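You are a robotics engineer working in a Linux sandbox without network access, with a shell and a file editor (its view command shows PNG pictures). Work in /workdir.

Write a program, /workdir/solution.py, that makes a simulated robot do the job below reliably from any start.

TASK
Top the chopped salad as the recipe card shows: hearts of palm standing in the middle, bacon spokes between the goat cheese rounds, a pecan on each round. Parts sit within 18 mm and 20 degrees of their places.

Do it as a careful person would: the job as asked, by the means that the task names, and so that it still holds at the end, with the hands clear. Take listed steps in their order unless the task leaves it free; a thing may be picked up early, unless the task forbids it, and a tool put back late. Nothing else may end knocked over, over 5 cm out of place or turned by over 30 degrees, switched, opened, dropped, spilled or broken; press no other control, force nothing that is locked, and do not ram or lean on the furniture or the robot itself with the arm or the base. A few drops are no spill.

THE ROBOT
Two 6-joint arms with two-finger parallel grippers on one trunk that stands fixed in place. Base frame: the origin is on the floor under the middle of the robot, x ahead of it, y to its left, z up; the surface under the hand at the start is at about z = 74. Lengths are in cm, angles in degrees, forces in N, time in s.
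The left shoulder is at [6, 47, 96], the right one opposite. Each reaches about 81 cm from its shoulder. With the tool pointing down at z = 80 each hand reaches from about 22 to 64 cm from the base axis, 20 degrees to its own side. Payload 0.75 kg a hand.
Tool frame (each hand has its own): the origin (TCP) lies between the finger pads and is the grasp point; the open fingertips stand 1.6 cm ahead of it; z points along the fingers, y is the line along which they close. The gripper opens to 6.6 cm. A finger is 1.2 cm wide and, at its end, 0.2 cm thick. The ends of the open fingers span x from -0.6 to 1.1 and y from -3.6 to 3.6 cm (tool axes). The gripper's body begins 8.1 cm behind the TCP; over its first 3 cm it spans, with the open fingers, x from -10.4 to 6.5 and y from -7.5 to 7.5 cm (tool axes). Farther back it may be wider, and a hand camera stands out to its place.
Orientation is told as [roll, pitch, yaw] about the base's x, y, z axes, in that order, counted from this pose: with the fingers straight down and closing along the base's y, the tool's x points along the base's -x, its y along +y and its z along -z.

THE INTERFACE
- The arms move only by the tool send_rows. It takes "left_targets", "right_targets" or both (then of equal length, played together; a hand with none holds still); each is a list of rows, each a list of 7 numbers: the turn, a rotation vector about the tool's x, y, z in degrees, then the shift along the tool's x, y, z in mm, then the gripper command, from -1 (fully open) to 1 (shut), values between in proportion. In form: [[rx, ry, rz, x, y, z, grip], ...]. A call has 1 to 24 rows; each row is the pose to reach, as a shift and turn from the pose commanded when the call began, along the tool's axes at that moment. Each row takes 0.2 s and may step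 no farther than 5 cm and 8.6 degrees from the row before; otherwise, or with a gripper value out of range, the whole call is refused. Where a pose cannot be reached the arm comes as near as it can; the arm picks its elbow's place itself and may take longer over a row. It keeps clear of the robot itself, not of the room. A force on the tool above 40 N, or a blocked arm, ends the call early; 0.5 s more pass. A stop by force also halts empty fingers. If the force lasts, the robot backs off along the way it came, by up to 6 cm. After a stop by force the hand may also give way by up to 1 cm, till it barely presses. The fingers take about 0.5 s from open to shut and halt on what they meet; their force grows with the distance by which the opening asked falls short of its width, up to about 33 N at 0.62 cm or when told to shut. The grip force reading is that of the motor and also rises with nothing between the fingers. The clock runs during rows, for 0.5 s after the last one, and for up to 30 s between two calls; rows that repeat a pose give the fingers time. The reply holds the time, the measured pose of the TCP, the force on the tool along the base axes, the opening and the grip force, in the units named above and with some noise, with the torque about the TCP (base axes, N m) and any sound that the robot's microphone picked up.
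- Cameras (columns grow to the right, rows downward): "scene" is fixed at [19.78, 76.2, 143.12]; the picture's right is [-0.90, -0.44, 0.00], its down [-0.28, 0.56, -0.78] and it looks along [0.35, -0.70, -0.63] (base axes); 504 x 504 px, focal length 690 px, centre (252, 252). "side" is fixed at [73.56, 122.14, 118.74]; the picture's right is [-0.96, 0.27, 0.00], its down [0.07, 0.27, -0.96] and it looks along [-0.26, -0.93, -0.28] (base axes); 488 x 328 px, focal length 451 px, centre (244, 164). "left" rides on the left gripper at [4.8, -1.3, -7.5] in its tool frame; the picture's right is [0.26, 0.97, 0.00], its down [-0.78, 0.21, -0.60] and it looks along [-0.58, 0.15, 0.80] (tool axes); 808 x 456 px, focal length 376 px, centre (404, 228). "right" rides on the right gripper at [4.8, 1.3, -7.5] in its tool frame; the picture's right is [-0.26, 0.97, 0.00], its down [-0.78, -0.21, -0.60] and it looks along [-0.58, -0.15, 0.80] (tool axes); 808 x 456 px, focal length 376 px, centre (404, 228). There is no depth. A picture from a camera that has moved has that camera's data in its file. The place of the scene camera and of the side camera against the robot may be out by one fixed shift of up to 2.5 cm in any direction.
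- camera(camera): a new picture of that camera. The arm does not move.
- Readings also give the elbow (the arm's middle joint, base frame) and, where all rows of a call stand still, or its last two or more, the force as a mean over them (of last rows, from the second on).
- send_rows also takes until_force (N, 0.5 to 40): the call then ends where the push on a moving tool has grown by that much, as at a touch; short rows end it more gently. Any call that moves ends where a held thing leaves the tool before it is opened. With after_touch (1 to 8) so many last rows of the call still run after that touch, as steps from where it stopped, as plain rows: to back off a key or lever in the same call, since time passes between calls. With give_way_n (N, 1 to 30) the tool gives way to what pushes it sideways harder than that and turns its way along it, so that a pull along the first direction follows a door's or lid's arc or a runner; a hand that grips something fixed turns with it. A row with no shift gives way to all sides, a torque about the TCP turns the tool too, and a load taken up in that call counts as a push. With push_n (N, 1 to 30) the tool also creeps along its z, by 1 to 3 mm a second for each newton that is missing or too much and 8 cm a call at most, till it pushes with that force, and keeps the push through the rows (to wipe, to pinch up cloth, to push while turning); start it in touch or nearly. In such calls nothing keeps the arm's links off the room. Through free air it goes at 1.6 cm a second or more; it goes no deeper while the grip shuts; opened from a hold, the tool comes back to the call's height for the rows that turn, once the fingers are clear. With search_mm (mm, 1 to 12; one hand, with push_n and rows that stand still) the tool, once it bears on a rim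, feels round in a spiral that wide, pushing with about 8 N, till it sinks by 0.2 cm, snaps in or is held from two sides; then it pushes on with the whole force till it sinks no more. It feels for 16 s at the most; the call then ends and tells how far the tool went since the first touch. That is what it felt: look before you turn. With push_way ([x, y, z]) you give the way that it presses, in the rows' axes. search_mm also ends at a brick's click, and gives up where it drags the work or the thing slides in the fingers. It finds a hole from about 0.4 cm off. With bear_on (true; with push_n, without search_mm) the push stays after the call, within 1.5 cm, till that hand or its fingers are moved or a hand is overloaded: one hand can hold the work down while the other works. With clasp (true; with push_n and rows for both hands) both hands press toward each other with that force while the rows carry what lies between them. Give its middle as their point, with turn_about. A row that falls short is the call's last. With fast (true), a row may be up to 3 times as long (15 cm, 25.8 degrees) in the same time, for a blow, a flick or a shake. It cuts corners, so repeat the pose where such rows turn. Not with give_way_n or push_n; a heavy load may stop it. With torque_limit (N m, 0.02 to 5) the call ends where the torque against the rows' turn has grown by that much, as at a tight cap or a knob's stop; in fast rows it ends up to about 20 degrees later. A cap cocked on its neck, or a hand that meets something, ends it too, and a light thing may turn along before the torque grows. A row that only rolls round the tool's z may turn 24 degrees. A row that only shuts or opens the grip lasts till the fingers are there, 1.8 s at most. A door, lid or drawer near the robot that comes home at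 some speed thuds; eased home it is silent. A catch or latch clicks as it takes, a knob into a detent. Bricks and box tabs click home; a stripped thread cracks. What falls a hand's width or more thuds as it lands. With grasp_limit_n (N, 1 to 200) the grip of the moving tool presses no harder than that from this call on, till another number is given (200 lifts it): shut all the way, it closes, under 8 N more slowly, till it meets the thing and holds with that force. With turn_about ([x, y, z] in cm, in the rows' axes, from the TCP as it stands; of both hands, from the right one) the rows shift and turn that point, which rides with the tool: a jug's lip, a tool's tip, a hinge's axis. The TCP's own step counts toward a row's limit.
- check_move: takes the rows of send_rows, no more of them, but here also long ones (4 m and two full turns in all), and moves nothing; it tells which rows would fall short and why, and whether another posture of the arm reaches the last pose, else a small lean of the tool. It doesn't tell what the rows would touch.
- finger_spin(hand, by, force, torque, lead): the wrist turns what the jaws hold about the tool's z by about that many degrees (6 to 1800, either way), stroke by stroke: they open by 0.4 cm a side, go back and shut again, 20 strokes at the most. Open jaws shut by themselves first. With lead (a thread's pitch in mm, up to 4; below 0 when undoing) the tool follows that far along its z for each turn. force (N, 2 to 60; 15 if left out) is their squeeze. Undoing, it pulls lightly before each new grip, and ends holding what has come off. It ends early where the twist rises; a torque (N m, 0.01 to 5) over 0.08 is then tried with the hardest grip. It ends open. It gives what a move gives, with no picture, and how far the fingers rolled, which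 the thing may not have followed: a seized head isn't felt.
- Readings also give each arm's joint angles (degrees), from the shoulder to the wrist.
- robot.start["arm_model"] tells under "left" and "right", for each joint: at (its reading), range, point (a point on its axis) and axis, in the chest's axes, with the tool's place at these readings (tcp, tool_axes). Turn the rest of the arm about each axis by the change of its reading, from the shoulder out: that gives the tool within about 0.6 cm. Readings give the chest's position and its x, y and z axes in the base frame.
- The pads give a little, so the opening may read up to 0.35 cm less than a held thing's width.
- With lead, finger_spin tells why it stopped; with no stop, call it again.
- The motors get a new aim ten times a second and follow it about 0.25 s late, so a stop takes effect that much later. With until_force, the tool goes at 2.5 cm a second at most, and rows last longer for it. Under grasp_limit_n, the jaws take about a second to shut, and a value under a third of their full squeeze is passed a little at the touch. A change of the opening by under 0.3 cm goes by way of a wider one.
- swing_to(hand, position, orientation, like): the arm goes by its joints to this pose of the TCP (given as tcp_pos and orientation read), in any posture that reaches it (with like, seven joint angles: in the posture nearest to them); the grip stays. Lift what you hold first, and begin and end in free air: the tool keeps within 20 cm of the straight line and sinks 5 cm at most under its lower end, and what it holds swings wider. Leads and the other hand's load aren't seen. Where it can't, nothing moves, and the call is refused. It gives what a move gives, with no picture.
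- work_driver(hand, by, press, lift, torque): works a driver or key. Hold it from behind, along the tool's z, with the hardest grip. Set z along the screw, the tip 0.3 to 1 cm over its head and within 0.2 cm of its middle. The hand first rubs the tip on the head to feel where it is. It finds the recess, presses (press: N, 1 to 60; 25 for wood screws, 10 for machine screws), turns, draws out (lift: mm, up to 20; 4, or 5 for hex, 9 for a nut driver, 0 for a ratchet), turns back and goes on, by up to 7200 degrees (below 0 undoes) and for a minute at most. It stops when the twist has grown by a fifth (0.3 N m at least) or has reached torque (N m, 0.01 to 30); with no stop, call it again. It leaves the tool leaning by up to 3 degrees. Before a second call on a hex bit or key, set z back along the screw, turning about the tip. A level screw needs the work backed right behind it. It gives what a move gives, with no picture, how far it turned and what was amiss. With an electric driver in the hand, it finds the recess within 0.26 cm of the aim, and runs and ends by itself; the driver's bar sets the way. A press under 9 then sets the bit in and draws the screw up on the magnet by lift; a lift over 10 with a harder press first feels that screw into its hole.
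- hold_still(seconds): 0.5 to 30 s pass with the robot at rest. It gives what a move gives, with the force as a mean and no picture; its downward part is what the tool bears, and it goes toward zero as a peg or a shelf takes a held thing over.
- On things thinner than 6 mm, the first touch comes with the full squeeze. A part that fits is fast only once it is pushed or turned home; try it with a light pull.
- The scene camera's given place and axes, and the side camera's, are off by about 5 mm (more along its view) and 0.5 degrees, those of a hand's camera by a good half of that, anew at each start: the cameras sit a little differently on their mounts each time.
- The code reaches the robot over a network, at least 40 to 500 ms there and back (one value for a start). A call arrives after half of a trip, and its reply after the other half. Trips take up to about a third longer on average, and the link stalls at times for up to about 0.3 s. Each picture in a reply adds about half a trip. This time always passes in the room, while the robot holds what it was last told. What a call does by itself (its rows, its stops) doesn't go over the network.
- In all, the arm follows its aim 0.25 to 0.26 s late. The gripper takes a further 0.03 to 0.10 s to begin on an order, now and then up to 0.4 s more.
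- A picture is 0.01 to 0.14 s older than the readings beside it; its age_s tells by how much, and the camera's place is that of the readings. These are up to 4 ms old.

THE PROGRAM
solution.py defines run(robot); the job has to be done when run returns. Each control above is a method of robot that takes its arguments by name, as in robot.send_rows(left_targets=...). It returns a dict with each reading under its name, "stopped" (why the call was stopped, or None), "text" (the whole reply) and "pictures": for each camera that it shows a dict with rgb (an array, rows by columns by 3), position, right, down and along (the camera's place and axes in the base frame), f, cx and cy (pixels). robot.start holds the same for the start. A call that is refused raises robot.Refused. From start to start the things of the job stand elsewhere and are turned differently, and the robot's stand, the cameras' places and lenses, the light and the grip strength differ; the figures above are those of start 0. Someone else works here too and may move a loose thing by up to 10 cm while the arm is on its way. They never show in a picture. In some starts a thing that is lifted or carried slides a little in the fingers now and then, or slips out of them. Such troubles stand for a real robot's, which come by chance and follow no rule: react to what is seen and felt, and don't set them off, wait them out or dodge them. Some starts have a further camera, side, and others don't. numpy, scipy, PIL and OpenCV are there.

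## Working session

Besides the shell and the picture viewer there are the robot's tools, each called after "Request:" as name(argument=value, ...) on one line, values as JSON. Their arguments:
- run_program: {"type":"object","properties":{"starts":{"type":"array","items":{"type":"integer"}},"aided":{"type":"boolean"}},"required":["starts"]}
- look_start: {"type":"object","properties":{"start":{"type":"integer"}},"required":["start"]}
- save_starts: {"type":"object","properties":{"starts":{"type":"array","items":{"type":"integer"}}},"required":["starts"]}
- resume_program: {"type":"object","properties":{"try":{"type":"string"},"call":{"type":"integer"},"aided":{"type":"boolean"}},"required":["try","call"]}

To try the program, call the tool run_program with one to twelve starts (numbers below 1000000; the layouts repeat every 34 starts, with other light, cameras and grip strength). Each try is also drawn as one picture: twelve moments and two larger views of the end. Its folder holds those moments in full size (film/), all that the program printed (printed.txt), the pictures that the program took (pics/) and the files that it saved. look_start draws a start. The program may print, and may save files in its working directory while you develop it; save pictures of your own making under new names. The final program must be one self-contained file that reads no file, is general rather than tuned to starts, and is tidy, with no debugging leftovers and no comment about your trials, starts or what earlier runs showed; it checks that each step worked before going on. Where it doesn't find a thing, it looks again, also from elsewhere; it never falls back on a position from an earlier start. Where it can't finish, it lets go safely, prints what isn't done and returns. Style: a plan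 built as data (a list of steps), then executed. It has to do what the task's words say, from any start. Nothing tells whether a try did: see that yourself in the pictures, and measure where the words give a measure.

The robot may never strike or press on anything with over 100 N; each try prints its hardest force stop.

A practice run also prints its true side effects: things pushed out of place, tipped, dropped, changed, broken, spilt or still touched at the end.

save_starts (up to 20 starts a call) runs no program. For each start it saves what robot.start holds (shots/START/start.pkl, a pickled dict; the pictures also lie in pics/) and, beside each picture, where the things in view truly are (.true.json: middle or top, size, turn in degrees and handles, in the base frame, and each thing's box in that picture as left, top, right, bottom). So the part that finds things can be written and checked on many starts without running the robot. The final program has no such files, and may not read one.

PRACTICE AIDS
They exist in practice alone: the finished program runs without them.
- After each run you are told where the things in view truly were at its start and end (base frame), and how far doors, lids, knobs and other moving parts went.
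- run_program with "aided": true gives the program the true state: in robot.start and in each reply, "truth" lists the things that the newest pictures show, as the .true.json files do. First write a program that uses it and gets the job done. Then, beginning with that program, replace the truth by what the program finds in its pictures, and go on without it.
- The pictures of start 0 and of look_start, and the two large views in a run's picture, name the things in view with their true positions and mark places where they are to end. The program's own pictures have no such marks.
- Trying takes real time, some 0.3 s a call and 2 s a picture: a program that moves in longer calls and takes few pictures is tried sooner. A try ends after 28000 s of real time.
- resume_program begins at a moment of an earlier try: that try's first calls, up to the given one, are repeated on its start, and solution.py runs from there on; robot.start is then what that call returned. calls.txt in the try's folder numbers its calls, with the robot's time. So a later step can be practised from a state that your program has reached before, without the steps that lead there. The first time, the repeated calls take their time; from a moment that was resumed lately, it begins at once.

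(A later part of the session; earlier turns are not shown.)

Request:
run_program(starts=[2052,2053,2054,2055,2056,2057,2058,2059,2060,2061,2062,2063])

```text
start 2052: the program ran to its end; ended at 988 s after 494 calls; force stops 0; side effects: none; picture: runs/050_start2052/film.png
truly, at the start (base frame, cm): salad plate middle [56.4, 4.8, 75.4], turned -91.0 degrees; heart of palm piece middle [66.8, 38.6, 75.3], turned -157.0 degrees; heart of palm piece middle [36.5, 40.3, 75.3], turned 71.0 degrees; heart of palm piece middle [38.9, 38.1, 75.2], turned -90.0 degrees; bacon strip middle [37.9, -23.3, 74.5], turned -93.0 degrees; bacon strip middle [72.8, -27.0, 74.5], turned 148.0 degrees; bacon strip middle [30.8, -26.5, 74.5], turned -124.0 degrees; goat cheese round middle [56.1, 42.9, 75.8], turned -86.0 degrees; goat cheese round middle [54.8, 32.1, 75.8], turned -3.0 degrees; goat cheese round middle [56.9, 23.5, 75.8], turned -108.0 degrees; candied pecan middle [45.9, -15.2, 75.5], turned 8.0 degrees; candied pecan middle [46.0, -22.4, 75.5], turned -4.0 degrees; candied pecan middle [46.1, -29.6, 75.5], turned 4.0 degrees; white prep board middle [50.7, -22.3, 74.5], turned -89.0 degrees; maple prep board middle [50.8, 32.0, 74.5], turned -88.0 degrees
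truly, at the end (base frame, cm): salad plate middle [56.4, 4.8, 75.4], turned -91.0 degrees; heart of palm piece middle [58.2, 4.7, 78.1], turned 159.0 degrees; heart of palm piece middle [55.2, 3.1, 78.1], turned -68.0 degrees; heart of palm piece middle [55.2, 6.6, 78.1], turned -131.0 degrees; bacon strip middle [60.1, 10.3, 77.3], turned 60.0 degrees; bacon strip middle [49.5, 5.0, 77.3], turned -176.0 degrees; bacon strip middle [60.1, -1.3, 77.3], turned -62.0 degrees; goat cheese round middle [53.0, -1.1, 77.6], turned -104.0 degrees; goat cheese round middle [53.0, 10.5, 77.6], turned -68.0 degrees; goat cheese round middle [63.0, 4.6, 77.6], turned -25.0 degrees; candied pecan middle [63.3, 4.3, 78.9], turned -168.0 degrees; candied pecan middle [52.7, -1.1, 78.9], turned 60.0 degrees; candied pecan middle [53.1, 10.7, 78.9], turned 119.0 degrees; maple prep board middle [50.3, 32.0, 74.5], turned -90.0 degrees; white prep board middle [50.8, -22.3, 74.5], turned -89.0 degrees
The salad is topped.

start 2053: the program ran to its end; ended at 1038 s after 470 calls; force stops 0; side effects: none; picture: runs/050_start2053/film.png
truly, at the start (base frame, cm): salad plate middle [54.5, 4.3, 75.4], turned 89.0 degrees; heart of palm piece middle [53.9, 25.8, 76.3], turned 45.0 degrees; heart of palm piece middle [45.3, 36.7, 76.3], turned -111.0 degrees; heart of palm piece middle [36.4, 21.7, 75.3], turned -38.0 degrees; bacon strip middle [35.4, -36.7, 74.5], turned -40.0 degrees; bacon strip middle [46.4, -41.0, 74.5], turned 28.0 degrees; bacon strip middle [58.9, -15.2, 75.5], turned -129.0 degrees; goat cheese round middle [59.0, 41.6, 75.8], turned 111.0 degrees; goat cheese round middle [56.7, 35.9, 75.8], turned -16.0 degrees; goat cheese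 round middle [57.1, 30.4, 75.8], turned 165.0 degrees; candied pecan middle [46.3, -16.3, 75.5], turned 7.0 degrees; candied pecan middle [46.3, -23.5, 75.5], turned -5.0 degrees; candied pecan middle [46.3, -30.7, 75.5], turned 3.0 degrees; maple prep board middle [52.8, 36.7, 74.5], turned -101.0 degrees; white prep board middle [51.0, -23.5, 74.5], turned -90.0 degrees
truly, at the end (base frame, cm): salad plate middle [54.5, 4.2, 75.4], turned 89.0 degrees; heart of palm piece middle [55.6, 2.6, 78.1], turned -52.0 degrees; heart of palm piece middle [52.5, 4.6, 78.1], turned -11.0 degrees; heart of palm piece middle [56.0, 6.1, 78.1], turned -100.0 degrees; bacon strip middle [60.9, 4.0, 77.3], turned 1.0 degrees; bacon strip middle [51.1, 10.2, 77.3], turned 119.0 degrees; bacon strip middle [51.0, -1.6, 77.3], turned -120.0 degrees; goat cheese round middle [48.0, 4.4, 77.6], turned 179.0 degrees; goat cheese round middle [57.8, 10.2, 77.6], turned -108.0 degrees; goat cheese round middle [57.9, -1.8, 77.6], turned -145.0 degrees; candied pecan middle [58.2, -2.2, 78.9], turned -65.0 degrees; candied pecan middle [58.2, 10.9, 78.9], turned 63.0 degrees; candied pecan middle [47.9, 4.3, 78.9], turned -179.0 degrees; maple prep board middle [52.8, 36.7, 74.5], turned -101.0 degrees; white prep board middle [51.0, -23.3, 74.5], turned -89.0 degrees
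The salad is topped.

start 2054: the program ran to its end; ended at 1277 s after 603 calls; force stops 0; side effects: none; picture: runs/050_start2054/film.png
truly, at the start (base frame, cm): salad plate middle [54.5, 5.0, 75.4], turned -90.0 degrees; heart of palm piece middle [39.6, 25.0, 75.3], turned 6.0 degrees; heart of palm piece middle [31.3, 10.1, 75.3], turned -6.0 degrees; heart of palm piece middle [70.1, 40.0, 75.3], turned 48.0 degrees; bacon strip middle [66.9, -24.2, 75.5], turned -35.0 degrees; bacon strip middle [62.5, -15.5, 75.5], turned -1.0 degrees; bacon strip middle [60.1, -26.5, 75.5], turned 99.0 degrees; goat cheese round middle [55.0, 40.7, 75.8], turned 7.0 degrees; goat cheese round middle [54.0, 28.7, 75.8], turned 48.0 degrees; goat cheese round middle [53.0, 21.6, 75.7], turned -78.0 degrees; candied pecan middle [53.3, -14.6, 75.1], turned -150.0 degrees; candied pecan middle [53.3, -21.3, 75.5], turned 144.0 degrees; candied pecan middle [57.3, -33.5, 75.5], turned 20.0 degrees; white prep board middle [59.6, -25.2, 74.5], turned -73.0 degrees; maple prep board middle [51.0, 33.5, 74.5], turned -90.0 degrees
truly, at the end (base frame, cm): salad plate middle [54.5, 5.0, 75.4], turned -90.0 degrees; heart of palm piece middle [53.2, 3.3, 78.1], turned -21.0 degrees; heart of palm piece middle [56.2, 4.9, 78.1], turned -54.0 degrees; heart of palm piece middle [53.2, 6.6, 78.1], turned -31.0 degrees; bacon strip middle [47.8, 5.0, 77.3], turned -180.0 degrees; bacon strip middle [57.7, 10.6, 77.3], turned 58.0 degrees; bacon strip middle [57.7, -0.5, 77.3], turned -60.0 degrees; goat cheese round middle [51.0, 10.8, 77.6], turned 12.0 degrees; goat cheese round middle [51.2, -1.0, 77.6], turned -48.0 degrees; goat cheese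 round middle [61.1, 4.9, 77.6], turned -2.0 degrees; candied pecan middle [51.3, 10.8, 78.9], turned 121.0 degrees; candied pecan middle [51.3, -1.1, 78.9], turned -120.0 degrees; candied pecan middle [60.9, 4.7, 78.9], turned 179.0 degrees; maple prep board middle [50.9, 33.6, 74.5], turned -90.0 degrees; white prep board middle [60.0, -25.8, 74.5], turned -72.0 degrees
The salad is topped.

start 2055: the program ran to its end; ended at 946 s after 431 calls; force stops 0; side effects: none; picture: runs/050_start2055/film.png
truly, at the start (base frame, cm): salad plate middle [55.9, 1.2, 75.4], turned -87.0 degrees; heart of palm piece middle [59.6, 22.4, 75.3], turned -162.0 degrees; heart of palm piece middle [42.8, 34.3, 76.3], turned -83.0 degrees; heart of palm piece middle [67.8, 24.8, 75.3], turned -148.0 degrees; bacon strip middle [59.5, -43.9, 75.5], turned -126.0 degrees; bacon strip middle [59.0, -35.5, 75.5], turned -93.0 degrees; bacon strip middle [40.3, -29.6, 74.5], turned 140.0 degrees; goat cheese round middle [57.9, 49.8, 74.8], turned -129.0 degrees; goat cheese round middle [51.5, 28.8, 75.8], turned -6.0 degrees; goat cheese round middle [51.4, 21.6, 75.8], turned 2.0 degrees; candied pecan middle [52.3, -20.0, 75.0], turned -22.0 degrees; candied pecan middle [50.0, -32.1, 75.5], turned -7.0 degrees; candied pecan middle [49.7, -39.3, 75.5], turned 1.0 degrees; maple prep board middle [47.5, 28.9, 74.5], turned -91.0 degrees; white prep board middle [54.7, -32.3, 74.5], turned -92.0 degrees
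truly, at the end (base frame, cm): salad plate middle [55.9, 1.2, 75.4], turned -87.0 degrees; heart of palm piece middle [58.0, 1.1, 78.1], turned -123.0 degrees; heart of palm piece middle [54.8, -0.7, 78.1], turned -17.0 degrees; heart of palm piece middle [55.0, 2.6, 78.1], turned -180.0 degrees; bacon strip middle [49.0, 0.6, 77.3], turned -175.0 degrees; bacon strip middle [59.7, 6.5, 77.3], turned 60.0 degrees; bacon strip middle [59.7, -4.0, 77.3], turned -58.0 degrees; goat cheese round middle [52.3, 6.6, 77.6], turned -171.0 degrees; goat cheese round middle [53.0, -4.8, 77.6], turned 0.0 degrees; goat cheese round middle [62.7, 1.2, 77.6], turned -50.0 degrees; candied pecan middle [51.9, 6.7, 78.9], turned -43.0 degrees; candied pecan middle [62.9, 1.6, 78.9], turned -167.0 degrees; candied pecan middle [52.6, -4.9, 78.9], turned -114.0 degrees; maple prep board middle [47.6, 28.9, 74.5], turned -91.0 degrees; white prep board middle [54.9, -32.2, 74.5], turned -91.0 degrees
The salad is topped.

start 2056: the program ran to its end; ended at 865 s after 462 calls; force stops 0; side effects: none; picture: runs/050_start2056/film.png
truly, at the start (base frame, cm): salad plate middle [57.1, 5.1, 75.4], turned -92.0 degrees; heart of palm piece middle [35.4, 19.3, 75.3], turned -1.0 degrees; heart of palm piece middle [70.0, 26.5, 75.3], turned -31.0 degrees; heart of palm piece middle [45.3, 50.1, 75.3], turned 161.0 degrees; bacon strip middle [65.9, -14.8, 74.5], turned 10.0 degrees; bacon strip middle [46.8, -39.1, 74.5], turned -20.0 degrees; bacon strip middle [37.4, -30.1, 74.5], turned -147.0 degrees; goat cheese round middle [54.4, 40.8, 75.8], turned 25.0 degrees; goat cheese round middle [56.4, 32.9, 75.8], turned 68.0 degrees; goat cheese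 round middle [55.1, 25.4, 75.8], turned 1.0 degrees; candied pecan middle [46.1, -12.9, 75.5], turned -106.0 degrees; candied pecan middle [46.3, -23.5, 75.5], turned -5.0 degrees; candied pecan middle [46.3, -30.7, 75.5], turned 3.0 degrees; white prep board middle [51.0, -23.5, 74.5], turned -90.0 degrees; maple prep board middle [51.3, 32.7, 74.5], turned -92.0 degrees
truly, at the end (base frame, cm): salad plate middle [57.1, 5.1, 75.4], turned -92.0 degrees; heart of palm piece middle [58.9, 5.3, 78.1], turned -105.0 degrees; heart of palm piece middle [56.0, 7.1, 78.1], turned -97.0 degrees; heart of palm piece middle [55.5, 3.7, 78.1], turned -107.0 degrees; bacon strip middle [50.2, 5.6, 77.3], turned 178.0 degrees; bacon strip middle [59.8, -0.5, 77.3], turned -60.0 degrees; bacon strip middle [60.5, 10.7, 77.3], turned 55.0 degrees; goat cheese round middle [53.5, 11.2, 77.6], turned 68.0 degrees; goat cheese round middle [53.4, -0.4, 77.6], turned 81.0 degrees; goat cheese round middle [63.9, 5.1, 77.6], turned 85.0 degrees; candied pecan middle [53.3, -0.6, 78.9], turned -122.0 degrees; candied pecan middle [63.9, 5.0, 78.9], turned 1.0 degrees; candied pecan middle [53.5, 11.6, 78.9], turned 116.0 degrees; maple prep board middle [51.3, 32.7, 74.5], turned -92.0 degrees; white prep board middle [51.0, -23.4, 74.5], turned -90.0 degrees
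The salad is topped.

start 2057: the program ran to its end; ended at 1012 s after 506 calls; force stops 0; side effects: none; picture: runs/050_start2057/film.png
truly, at the start (base frame, cm): salad plate middle [53.9, 5.7, 75.4], turned -91.0 degrees; heart of palm piece middle [39.1, 32.3, 75.3], turned -33.0 degrees; heart of palm piece middle [64.4, 24.3, 75.3], turned -16.0 degrees; heart of palm piece middle [31.1, 14.1, 75.3], turned 94.0 degrees; bacon strip middle [38.9, -40.2, 74.5], turned 93.0 degrees; bacon strip middle [63.3, -17.5, 74.5], turned 3.0 degrees; bacon strip middle [54.7, -26.4, 75.5], turned -166.0 degrees; goat cheese round middle [55.6, 45.8, 75.5], turned 84.0 degrees; goat cheese round middle [56.2, 39.4, 75.8], turned 7.0 degrees; goat cheese round middle [55.0, 26.3, 75.8], turned 3.0 degrees; candied pecan middle [43.0, -15.1, 75.5], turned 9.0 degrees; candied pecan middle [44.3, -21.9, 75.5], turned 111.0 degrees; candied pecan middle [43.6, -29.5, 75.5], turned 5.0 degrees; maple prep board middle [51.0, 33.5, 74.5], turned -90.0 degrees; white prep board middle [48.0, -22.1, 74.5], turned -88.0 degrees
truly, at the end (base frame, cm): salad plate middle [53.9, 5.7, 75.4], turned -91.0 degrees; heart of palm piece middle [52.6, 3.9, 78.1], turned 54.0 degrees; heart of palm piece middle [52.6, 7.5, 78.1], turned -99.0 degrees; heart of palm piece middle [55.9, 5.7, 78.1], turned -45.0 degrees; bacon strip middle [57.2, -0.4, 77.3], turned -61.0 degrees; bacon strip middle [47.1, 5.8, 77.3], turned 179.0 degrees; bacon strip middle [57.3, 11.3, 77.3], turned 61.0 degrees; goat cheese round middle [60.4, 5.7, 77.6], turned 12.0 degrees; goat cheese round middle [50.5, 11.3, 77.6], turned 74.0 degrees; goat cheese round middle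 [50.0, 0.0, 77.6], turned 53.0 degrees; candied pecan middle [50.6, 11.2, 78.9], turned -60.0 degrees; candied pecan middle [50.0, 0.0, 78.9], turned -124.0 degrees; candied pecan middle [60.2, 6.4, 78.9], turned -179.0 degrees; maple prep board middle [51.0, 33.5, 74.5], turned -90.0 degrees; white prep board middle [48.1, -22.0, 74.5], turned -88.0 degrees
The salad is topped.

start 2058: the program ran to its end; ended at 852 s after 433 calls; force stops 0; side effects: none; picture: runs/050_start2058/film.png
truly, at the start (base frame, cm): salad plate middle [53.5, -5.5, 75.4], turned -90.0 degrees; heart of palm piece middle [53.0, 35.7, 75.2], turned 174.0 degrees; heart of palm piece middle [66.2, 13.8, 75.3], turned 20.0 degrees; heart of palm piece middle [36.5, 31.4, 75.3], turned -173.0 degrees; bacon strip middle [54.6, -30.3, 75.0], turned -33.0 degrees; bacon strip middle [47.4, -50.1, 75.1], turned -79.0 degrees; bacon strip middle [74.4, -31.0, 74.5], turned 31.0 degrees; goat cheese round middle [54.5, 28.6, 75.8], turned 4.0 degrees; goat cheese round middle [54.1, 21.4, 75.8], turned -8.0 degrees; goat cheese round middle [53.8, 14.2, 75.8], turned 0.0 degrees; candied pecan middle [38.4, -30.4, 75.5], turned 16.0 degrees; candied pecan middle [40.6, -39.2, 75.5], turned 88.0 degrees; candied pecan middle [40.7, -44.6, 75.5], turned 12.0 degrees; maple prep board middle [50.1, 21.6, 74.5], turned -93.0 degrees; white prep board middle [44.2, -36.8, 74.5], turned -81.0 degrees
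truly, at the end (base frame, cm): salad plate middle [53.5, -5.5, 75.4], turned -90.0 degrees; heart of palm piece middle [55.6, -5.7, 78.1], turned -26.0 degrees; heart of palm piece middle [52.2, -7.6, 78.1], turned 87.0 degrees; heart of palm piece middle [52.5, -4.0, 78.1], turned 115.0 degrees; bacon strip middle [56.9, -11.1, 77.3], turned -58.0 degrees; bacon strip middle [56.5, -0.2, 77.3], turned 60.0 degrees; bacon strip middle [46.5, -5.6, 77.3], turned -179.0 degrees; goat cheese round middle [50.3, -11.3, 77.6], turned 39.0 degrees; goat cheese round middle [60.1, -5.7, 77.6], turned -59.0 degrees; goat cheese round middle [50.1, 0.0, 77.6], turned 41.0 degrees; candied pecan middle [59.9, -5.9, 78.9], turned 179.0 degrees; candied pecan middle [49.4, -0.3, 78.9], turned 114.0 degrees; candied pecan middle [50.2, -11.0, 78.9], turned 60.0 degrees; white prep board middle [44.2, -36.7, 74.5], turned -81.0 degrees; maple prep board middle [50.1, 21.6, 74.5], turned -93.0 degrees
The salad is topped.

start 2059: the program ran to its end; ended at 684 s after 361 calls; force stops 0; side effects: none; picture: runs/050_start2059/film.png
truly, at the start (base frame, cm): salad plate middle [44.1, 4.9, 75.4], turned -1.0 degrees; heart of palm piece middle [40.2, 21.8, 75.3], turned -35.0 degrees; heart of palm piece middle [49.3, 43.9, 76.3], turned -45.0 degrees; heart of palm piece middle [64.3, 9.2, 75.3], turned -136.0 degrees; bacon strip middle [60.1, -26.0, 75.5], turned 75.0 degrees; bacon strip middle [57.9, -39.1, 75.0], turned -55.0 degrees; bacon strip middle [36.5, -18.4, 74.5], turned 151.0 degrees; goat cheese round middle [52.2, 48.9, 75.4], turned -86.0 degrees; goat cheese round middle [50.9, 31.9, 75.8], turned 73.0 degrees; goat cheese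 round middle [50.7, 25.8, 75.8], turned 4.0 degrees; candied pecan middle [57.3, -15.2, 75.5], turned 22.0 degrees; candied pecan middle [53.8, -20.0, 75.5], turned 162.0 degrees; candied pecan middle [51.9, -26.9, 75.5], turned -178.0 degrees; white prep board middle [57.7, -24.2, 74.5], turned -108.0 degrees; maple prep board middle [46.7, 37.0, 74.5], turned -98.0 degrees
truly, at the end (base frame, cm): salad plate middle [44.2, 4.8, 75.4], turned -1.0 degrees; heart of palm piece middle [46.6, 3.6, 78.1], turned -96.0 degrees; heart of palm piece middle [42.5, 3.8, 78.1], turned -55.0 degrees; heart of palm piece middle [44.2, 7.0, 78.1], turned 164.0 degrees; bacon strip middle [43.9, -2.0, 77.3], turned -90.0 degrees; bacon strip middle [38.4, 8.6, 77.3], turned 149.0 degrees; bacon strip middle [49.8, 7.9, 77.3], turned 28.0 degrees; goat cheese round middle [44.1, 11.5, 77.6], turned -87.0 degrees; goat cheese round middle [38.2, 1.6, 77.6], turned 64.0 degrees; goat cheese round middle [49.8, 1.3, 77.6], turned 40.0 degrees; candied pecan middle [43.0, 11.7, 78.9], turned 83.0 degrees; candied pecan middle [49.8, 1.5, 78.9], turned 147.0 degrees; candied pecan middle [38.2, 1.7, 78.9], turned -148.0 degrees; maple prep board middle [46.6, 37.0, 74.5], turned -98.0 degrees; white prep board middle [57.8, -24.2, 74.5], turned -108.0 degrees
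The salad is topped.

start 2060: the program ran to its end; ended at 780 s after 350 calls; force stops 0; side effects: none; picture: runs/050_start2060/film.png
truly, at the start (base frame, cm): salad plate middle [44.1, -4.9, 75.4], turned -172.0 degrees; heart of palm piece middle [40.9, 15.2, 76.3], turned -72.0 degrees; heart of palm piece middle [67.8, 29.9, 75.3], turned -73.0 degrees; heart of palm piece middle [62.8, 26.0, 75.3], turned 69.0 degrees; bacon strip middle [32.4, -44.0, 74.5], turned -149.0 degrees; bacon strip middle [53.2, -43.1, 75.5], turned 9.0 degrees; bacon strip middle [66.3, -26.3, 75.2], turned -8.0 degrees; goat cheese round middle [47.6, 39.0, 75.8], turned 68.0 degrees; goat cheese round middle [48.3, 27.7, 75.8], turned 8.0 degrees; goat cheese round middle [50.0, 20.7, 75.8], turned 16.0 degrees; candied pecan middle [51.2, -26.7, 75.5], turned -9.0 degrees; candied pecan middle [49.8, -31.9, 75.5], turned -61.0 degrees; candied pecan middle [47.3, -40.5, 75.5], turned -13.0 degrees; white prep board middle [53.8, -34.9, 74.5], turned -106.0 degrees; maple prep board middle [44.4, 26.8, 74.5], turned -77.0 degrees
truly, at the end (base frame, cm): salad plate middle [44.1, -4.9, 75.4], turned -172.0 degrees; heart of palm piece middle [45.5, -3.8, 78.1], turned 64.0 degrees; heart of palm piece middle [44.1, -7.6, 78.1], turned -160.0 degrees; heart of palm piece middle [42.1, -4.3, 78.1], turned 59.0 degrees; bacon strip middle [50.3, -7.3, 77.3], turned -22.0 degrees; bacon strip middle [42.7, 1.4, 77.3], turned 99.0 degrees; bacon strip middle [39.0, -8.9, 77.3], turned -141.0 degrees; goat cheese round middle [44.8, -11.8, 77.6], turned -110.0 degrees; goat cheese round middle [37.7, -2.7, 77.6], turned 86.0 degrees; goat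 cheese round middle [49.2, -1.2, 77.6], turned 50.0 degrees; candied pecan middle [37.7, -2.6, 78.9], turned -18.0 degrees; candied pecan middle [49.1, -1.2, 78.9], turned -141.0 degrees; candied pecan middle [44.8, -11.8, 78.9], turned -81.0 degrees; maple prep board middle [44.4, 26.8, 74.5], turned -77.0 degrees; white prep board middle [54.0, -34.8, 74.5], turned -106.0 degrees
The salad is topped.

start 2061: the program ran to its end; ended at 899 s after 434 calls; force stops 0; side effects: none; picture: runs/050_start2061/film.png
truly, at the start (base frame, cm): salad plate middle [54.4, 3.6, 75.4], turned -90.0 degrees; heart of palm piece middle [33.8, 23.7, 75.3], turned -18.0 degrees; heart of palm piece middle [69.2, 29.8, 75.2], turned -81.0 degrees; heart of palm piece middle [50.7, 23.2, 76.3], turned 135.0 degrees; bacon strip middle [56.4, -17.2, 75.5], turned 18.0 degrees; bacon strip middle [37.0, -1.6, 74.5], turned -111.0 degrees; bacon strip middle [65.8, -41.4, 74.5], turned -72.0 degrees; goat cheese round middle [59.6, 54.2, 74.8], turned -98.0 degrees; goat cheese round middle [61.2, 33.2, 75.8], turned 3.0 degrees; goat cheese round middle [62.1, 26.1, 75.8], turned 11.0 degrees; candied pecan middle [43.7, -15.9, 75.5], turned 5.0 degrees; candied pecan middle [44.1, -23.8, 75.5], turned -86.0 degrees; candied pecan middle [44.8, -30.7, 75.5], turned -76.0 degrees; white prep board middle [48.2, -23.2, 74.5], turned -92.0 degrees; maple prep board middle [57.2, 32.7, 74.5], turned -82.0 degrees
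truly, at the end (base frame, cm): salad plate middle [54.4, 3.6, 75.4], turned -90.0 degrees; heart of palm piece middle [53.4, 2.3, 78.1], turned 72.0 degrees; heart of palm piece middle [53.4, 5.6, 78.1], turned -26.0 degrees; heart of palm piece middle [56.7, 3.7, 78.1], turned 45.0 degrees; bacon strip middle [57.9, 9.5, 77.3], turned 57.0 degrees; bacon strip middle [57.6, -1.9, 77.3], turned -62.0 degrees; bacon strip middle [47.8, 3.8, 77.3], turned -179.0 degrees; goat cheese round middle [51.1, 9.2, 77.6], turned -79.0 degrees; goat cheese round middle [50.9, -2.2, 77.6], turned -93.0 degrees; goat cheese round middle [61.2, 3.8, 77.6], turned -18.0 degrees; candied pecan middle [61.3, 3.8, 78.9], turned -178.0 degrees; candied pecan middle [50.9, -2.3, 78.9], turned 62.0 degrees; candied pecan middle [51.3, 9.3, 78.9], turned -61.0 degrees; white prep board middle [48.2, -23.2, 74.5], turned -92.0 degrees; maple prep board middle [57.2, 32.7, 74.5], turned -82.0 degrees
The salad is topped.

start 2062: the program ran to its end; ended at 836 s after 437 calls; force stops 0; side effects: none; picture: runs/050_start2062/film.png
truly, at the start (base frame, cm): salad plate middle [61.7, -9.5, 75.4], turned -91.0 degrees; heart of palm piece middle [44.2, 4.1, 75.3], turned 155.0 degrees; heart of palm piece middle [31.2, 19.7, 75.3], turned -164.0 degrees; heart of palm piece middle [42.0, 23.1, 75.3], turned -7.0 degrees; bacon strip middle [73.4, -44.3, 74.5], turned 119.0 degrees; bacon strip middle [59.0, -36.5, 75.5], turned -147.0 degrees; bacon strip middle [39.1, -47.5, 74.5], turned -106.0 degrees; goat cheese round middle [69.7, 23.7, 74.8], turned -57.0 degrees; goat cheese round middle [59.7, 20.6, 75.8], turned -33.0 degrees; goat cheese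 round middle [60.0, 11.3, 75.8], turned 3.0 degrees; candied pecan middle [51.3, -30.2, 75.5], turned -84.0 degrees; candied pecan middle [52.4, -41.1, 75.5], turned -2.0 degrees; candied pecan middle [52.5, -50.3, 75.5], turned -111.0 degrees; maple prep board middle [56.0, 18.5, 74.5], turned -90.0 degrees; white prep board middle [57.1, -40.8, 74.5], turned -87.0 degrees
truly, at the end (base frame, cm): salad plate middle [61.7, -9.5, 75.4], turned -91.0 degrees; heart of palm piece middle [63.3, -9.6, 78.1], turned 138.0 degrees; heart of palm piece middle [60.4, -7.7, 78.1], turned 88.0 degrees; heart of palm piece middle [60.1, -11.8, 78.1], turned -73.0 degrees; bacon strip middle [55.2, -9.4, 77.3], turned 177.0 degrees; bacon strip middle [64.6, -15.2, 77.3], turned -62.0 degrees; bacon strip middle [65.0, -3.8, 77.3], turned 58.0 degrees; goat cheese round middle [58.1, -15.3, 77.6], turned -116.0 degrees; goat cheese round middle [68.1, -9.9, 77.6], turned -87.0 degrees; goat cheese round middle [58.6, -4.1, 77.6], turned -37.0 degrees; candied pecan middle [57.9, -15.3, 78.9], turned -123.0 degrees; candied pecan middle [58.6, -3.8, 78.9], turned 123.0 degrees; candied pecan middle [68.0, -10.1, 78.9], turned -178.0 degrees; white prep board middle [57.2, -40.6, 74.5], turned -87.0 degrees; maple prep board middle [56.0, 18.5, 74.5], turned -90.0 degrees
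The salad is topped.

start 2063: the program ran to its end; ended at 726 s after 385 calls; force stops 0; side effects: none; picture: runs/050_start2063/film.png
truly, at the start (base frame, cm): salad plate middle [46.8, 5.8, 75.4], turned 94.0 degrees; heart of palm piece middle [33.1, 23.7, 75.3], turned -141.0 degrees; heart of palm piece middle [68.6, 26.7, 75.3], turned 3.0 degrees; heart of palm piece middle [63.8, 28.1, 75.3], turned 37.0 degrees; bacon strip middle [63.2, -43.3, 74.5], turned -50.0 degrees; bacon strip middle [36.8, -32.8, 74.5], turned -38.0 degrees; bacon strip middle [70.8, -31.5, 74.5], turned -89.0 degrees; goat cheese round middle [55.2, 49.5, 74.8], turned 110.0 degrees; goat cheese round middle [55.0, 33.5, 75.8], turned -5.0 degrees; goat cheese round middle [55.0, 26.3, 75.8], turned 3.0 degrees; candied pecan middle [46.8, -12.4, 75.5], turned 37.0 degrees; candied pecan middle [46.3, -23.5, 75.5], turned -5.0 degrees; candied pecan middle [46.0, -29.2, 75.5], turned -94.0 degrees; white prep board middle [51.0, -23.5, 74.5], turned -90.0 degrees; maple prep board middle [51.0, 33.5, 74.5], turned -90.0 degrees
truly, at the end (base frame, cm): salad plate middle [46.8, 5.8, 75.4], turned 94.0 degrees; heart of palm piece middle [47.8, 3.9, 78.1], turned -155.0 degrees; heart of palm piece middle [44.5, 5.5, 78.1], turned 4.0 degrees; heart of palm piece middle [47.6, 7.5, 78.1], turned 29.0 degrees; bacon strip middle [44.1, 0.2, 77.3], turned -113.0 degrees; bacon strip middle [53.1, 6.2, 77.3], turned 5.0 degrees; bacon strip middle [42.8, 11.2, 77.3], turned 125.0 degrees; goat cheese round middle [40.1, 5.2, 77.6], turned 78.0 degrees; goat cheese round middle [49.7, 11.9, 77.6], turned -12.0 degrees; goat cheese round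 middle [50.4, 0.1, 77.6], turned 35.0 degrees; candied pecan middle [40.2, 5.3, 78.9], turned 5.0 degrees; candied pecan middle [50.6, -0.1, 78.9], turned -57.0 degrees; candied pecan middle [49.6, 12.1, 78.9], turned 68.0 degrees; maple prep board middle [51.0, 33.5, 74.5], turned -90.0 degrees; white prep board middle [51.0, -23.4, 74.5], turned -90.0 degrees
The salad is topped.
```

```bash
cd /workdir && md5sum solution.py && python3 dev/score.py - <<'EOF'
2052 56.4 4.8 -91 | 58.2 4.7 78.1 55.2 3.1 78.1 55.2 6.6 78.1 | 60.1 10.3 77.3 60 49.5 5.0 77.3 -176 60.1 -1.3 77.3 -62 | 53.0 -1.1 77.6 53.0 10.5 77.6 63.0 4.6 77.6 | 63.3 4.3 78.9 -168 52.7 -1.1 78.9 60 53.1 10.7 78.9 119
2053 54.5 4.2 89 | 55.6 2.6 78.1 52.5 4.6 78.1 56.0 6.1 78.1 | 60.9 4.0 77.3 1 51.1 10.2 77.3 119 51.0 -1.6 77.3 -120 | 48.0 4.4 77.6 57.8 10.2 77.6 57.9 -1.8 77.6 | 58.2 -2.2 78.9 -65 58.2 10.9 78.9 63 47.9 4.3 78.9 -179
2054 54.5 5.0 -90 | 53.2 3.3 78.1 56.2 4.9 78.1 53.2 6.6 78.1 | 47.8 5.0 77.3 -180 57.7 10.6 77.3 58 57.7 -0.5 77.3 -60 | 51.0 10.8 77.6 51.2 -1.0 77.6 61.1 4.9 77.6 | 51.3 10.8 78.9 121 51.3 -1.1 78.9 -120 60.9 4.7 78.9 179
2055 55.9 1.2 -87 | 58.0 1.1 78.1 54.8 -0.7 78.1 55.0 2.6 78.1 | 49.0 0.6 77.3 -175 59.7 6.5 77.3 60 59.7 -4.0 77.3 -58 | 52.3 6.6 77.6 53.0 -4.8 77.6 62.7 1.2 77.6 | 51.9 6.7 78.9 -43 62.9 1.6 78.9 -167 52.6 -4.9 78.9 -114
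2056 57.1 5.1 -92 | 58.9 5.3 78.1 56.0 7.1 78.1 55.5 3.7 78.1 | 50.2 5.6 77.3 178 59.8 -0.5 77.3 -60 60.5 10.7 77.3 55 | 53.5 11.2 77.6 53.4 -0.4 77.6 63.9 5.1 77.6 | 53.3 -0.6 78.9 -122 63.9 5.0 78.9 1 53.5 11.6 78.9 116
2057 53.9 5.7 -91 | 52.6 3.9 78.1 52.6 7.5 78.1 55.9 5.7 78.1 | 57.2 -0.4 77.3 -61 47.1 5.8 77.3 179 57.3 11.3 77.3 61 | 60.4 5.7 77.6 50.5 11.3 77.6 50.0 0.0 77.6 | 50.6 11.2 78.9 -60 50.0 0.0 78.9 -124 60.2 6.4 78.9 -179
2058 53.5 -5.5 -90 | 55.6 -5.7 78.1 52.2 -7.6 78.1 52.5 -4.0 78.1 | 56.9 -11.1 77.3 -58 56.5 -0.2 77.3 60 46.5 -5.6 77.3 -179 | 50.3 -11.3 77.6 60.1 -5.7 77.6 50.1 0.0 77.6 | 59.9 -5.9 78.9 179 49.4 -0.3 78.9 114 50.2 -11.0 78.9 60
2059 44.2 4.8 -1 | 46.6 3.6 78.1 42.5 3.8 78.1 44.2 7.0 78.1 | 43.9 -2.0 77.3 -90 38.4 8.6 77.3 149 49.8 7.9 77.3 28 | 44.1 11.5 77.6 38.2 1.6 77.6 49.8 1.3 77.6 | 43.0 11.7 78.9 83 49.8 1.5 78.9 147 38.2 1.7 78.9 -148
2060 44.1 -4.9 -172 | 45.5 -3.8 78.1 44.1 -7.6 78.1 42.1 -4.3 78.1 | 50.3 -7.3 77.3 -22 42.7 1.4 77.3 99 39.0 -8.9 77.3 -141 | 44.8 -11.8 77.6 37.7 -2.7 77.6 49.2 -1.2 77.6 | 37.7 -2.6 78.9 -18 49.1 -1.2 78.9 -141 44.8 -11.8 78.9 -81
2061 54.4 3.6 -90 | 53.4 2.3 78.1 53.4 5.6 78.1 56.7 3.7 78.1 | 57.9 9.5 77.3 57 57.6 -1.9 77.3 -62 47.8 3.8 77.3 -179 | 51.1 9.2 77.6 50.9 -2.2 77.6 61.2 3.8 77.6 | 61.3 3.8 78.9 -178 50.9 -2.3 78.9 62 51.3 9.3 78.9 -61
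2062 61.7 -9.5 -91 | 63.3 -9.6 78.1 60.4 -7.7 78.1 60.1 -11.8 78.1 | 55.2 -9.4 77.3 177 64.6 -15.2 77.3 -62 65.0 -3.8 77.3 58 | 58.1 -15.3 77.6 68.1 -9.9 77.6 58.6 -4.1 77.6 | 57.9 -15.3 78.9 -123 58.6 -3.8 78.9 123 68.0 -10.1 78.9 -178
2063 46.8 5.8 94 | 47.8 3.9 78.1 44.5 5.5 78.1 47.6 7.5 78.1 | 44.1 0.2 77.3 -113 53.1 6.2 77.3 5 42.8 11.2 77.3 125 | 40.1 5.2 77.6 49.7 11.9 77.6 50.4 0.1 77.6 | 40.2 5.3 78.9 5 50.6 -0.1 78.9 -57 49.6 12.1 78.9 68
EOF
cat dev/score.py | head -80; ls runs | tail -14; for d in runs/050_*; do echo "== $d"; cat $d/printed.txt | head -10; grep -ciE "left the tool|thud|slip" $d/calls.txt; done
```

```text
8bd385a7c86038861caf9950d249db44  solution.py
2052 OK  h 1/3/2 mm | b 3/2/5 mm 1/5/1 deg | g 1/2/2 mm | c 4/1/3 mm 13/0/1 deg
2053 OK  h 4/2/6 mm | b 1/3/2 mm 1/2/0 deg | g 2/2/3 mm | c 1/7/10 mm 2/4/4 deg
2054 OK  h 3/3/3 mm | b 2/0/3 mm 2/0/0 deg | g 1/2/2 mm | c 4/2/3 mm 1/1/0 deg
2055 OK  h 3/3/3 mm | b 10/3/4 mm 3/2/1 deg | g 4/2/1 mm | c 3/4/3 mm 10/14/3 deg
2056 OK  h 3/4/6 mm | b 1/4/5 mm 3/0/2 deg | g 3/5/2 mm | c 2/7/3 mm 3/2/0 deg
2057 OK  h 1/4/3 mm | b 1/1/3 mm 2/0/0 deg | g 2/3/5 mm | c 9/4/5 mm 2/1/3 deg
2058 OK  h 3/2/5 mm | b 6/3/2 mm 0/1/2 deg | g 2/3/2 mm | c 5/10/3 mm 1/6/0 deg
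2059 OK  h 3/1/8 mm | b 4/2/3 mm 0/1/1 deg | g 2/1/2 mm | c 13/2/2 mm 6/3/2 deg
2060 OK  h 8/1/2 mm | b 1/6/2 mm 0/1/1 deg | g 4/5/4 mm | c 4/5/3 mm 1/1/4 deg
2061 OK  h 4/3/4 mm | b 2/2/3 mm 3/1/2 deg | g 2/2/2 mm | c 3/3/2 mm 2/1/2 deg
2062 OK  h 3/4/9 mm | b 1/2/4 mm 1/2/1 deg | g 4/5/2 mm | c 6/2/4 mm 3/4/2 deg
2063 OK  h 4/3/1 mm | b 5/4/3 mm 3/1/1 deg | g 1/2/1 mm | c 1/3/3 mm 1/1/4 deg
# score.py RUN...            : from the last truth in an aided run's log
# score.py - < lines "label px py pyaw | h x y z ... | b x y z yaw ... | g x y z ... | p x y z yaw ..."
import sys,pickle,numpy as np
from itertools import permutations
SPEC={'h':(1.93,0,78.1,0),'b':(6.67,60,77.3,1),'g':(6.7,0,77.6,0),'c':(6.7,0,78.9,1)}
def score(label,pl,parts):
    out=[];ok=True
    for k,(r,a0,z,yawed) in SPEC.items():
        A=pl[2]+90+a0+np.array([0,120,240]); G=np.c_[pl[0]+r*np.cos(np.radians(A)),pl[1]+r*np.sin(np.radians(A)),[z]*3]; Q=np.array(parts.get(k,[]))
        if len(Q)<3: out.append(k+' only %d seen'%len(Q)); ok=False; continue
        p=list(min(permutations(range(len(Q)),3),key=lambda p:np.linalg.norm(Q[list(p),:3]-G,axis=1).max())); d=np.linalg.norm(Q[p,:3]-G,axis=1)*10
        per=360 if k=='b' else 180
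        e=abs((Q[p,3]-A+per/2)%per-per/2) if yawed else np.zeros(3)
        ok&=d.max()<18 and e.max()<20 and abs(Q[p,2]-z).max()<0.35
        out.append('%s %s mm'%(k,'/'.join('%.0f'%x for x in d))+(' %s deg'%'/'.join('%.0f'%x for x in e) if yawed else '')+(' dz%.1f'%abs(Q[p,2]-z).max() if abs(Q[p,2]-z).max()>0.15 else ''))
    print(label,'OK ' if ok else 'BAD',' | '.join(out))
if sys.argv[1]=='-':
    for l in sys.stdin:
        if not l.strip(): continue
        f=[x.split() for x in l.split('|')]; parts={}
        for k,x in zip('hbgc',f[1:]):
            v=np.array(x,float).reshape(3,-1); parts[k]=np.c_[v,np.zeros((3,4-v.shape[1]))]
        score(f[0][0],np.array(f[0][1:],float),parts)
else:
    for name in sys.argv[1:]:
        d=pickle.load(open('/workdir/runs/%s/log.pkl'%name,'rb')); seen={}
        for v in d['views'][-3:]:
            for t in v['truth'] or []: seen[t['name'],tuple(np.round(t['centre'],0))]=t
        pl=[t for t in seen.values() if t['name']=='salad plate'][-1]; parts={}
        for t in seen.values():
            if t['size'][0]<7: parts.setdefault(t['name'][0],[]).append([*t['centre'],t['yaw']])
        score(name,[*pl['centre'][:2],pl['yaw']],parts)
049_start200
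049_start304
050_start2052
050_start2053
050_start2054
050_start2055
050_start2056
050_start2057
050_start2058
050_start2059
050_start2060
050_start2061
050_start2062
050_start2063
== runs/050_start2052
The salad is topped.
0
== runs/050_start2053
The salad is topped.
0
== runs/050_start2054
The salad is topped.
0
== runs/050_start2055
The salad is topped.
0
== runs/050_start2056
The salad is topped.
0
== runs/050_start2057
The salad is topped.
0
== runs/050_start2058
The salad is topped.
0
== runs/050_start2059
The salad is topped.
0
== runs/050_start2060
The salad is topped.
0
== runs/050_start2061
The salad is topped.
0
== runs/050_start2062
The salad is topped.
0
== runs/050_start2063
The salad is topped.
0
```

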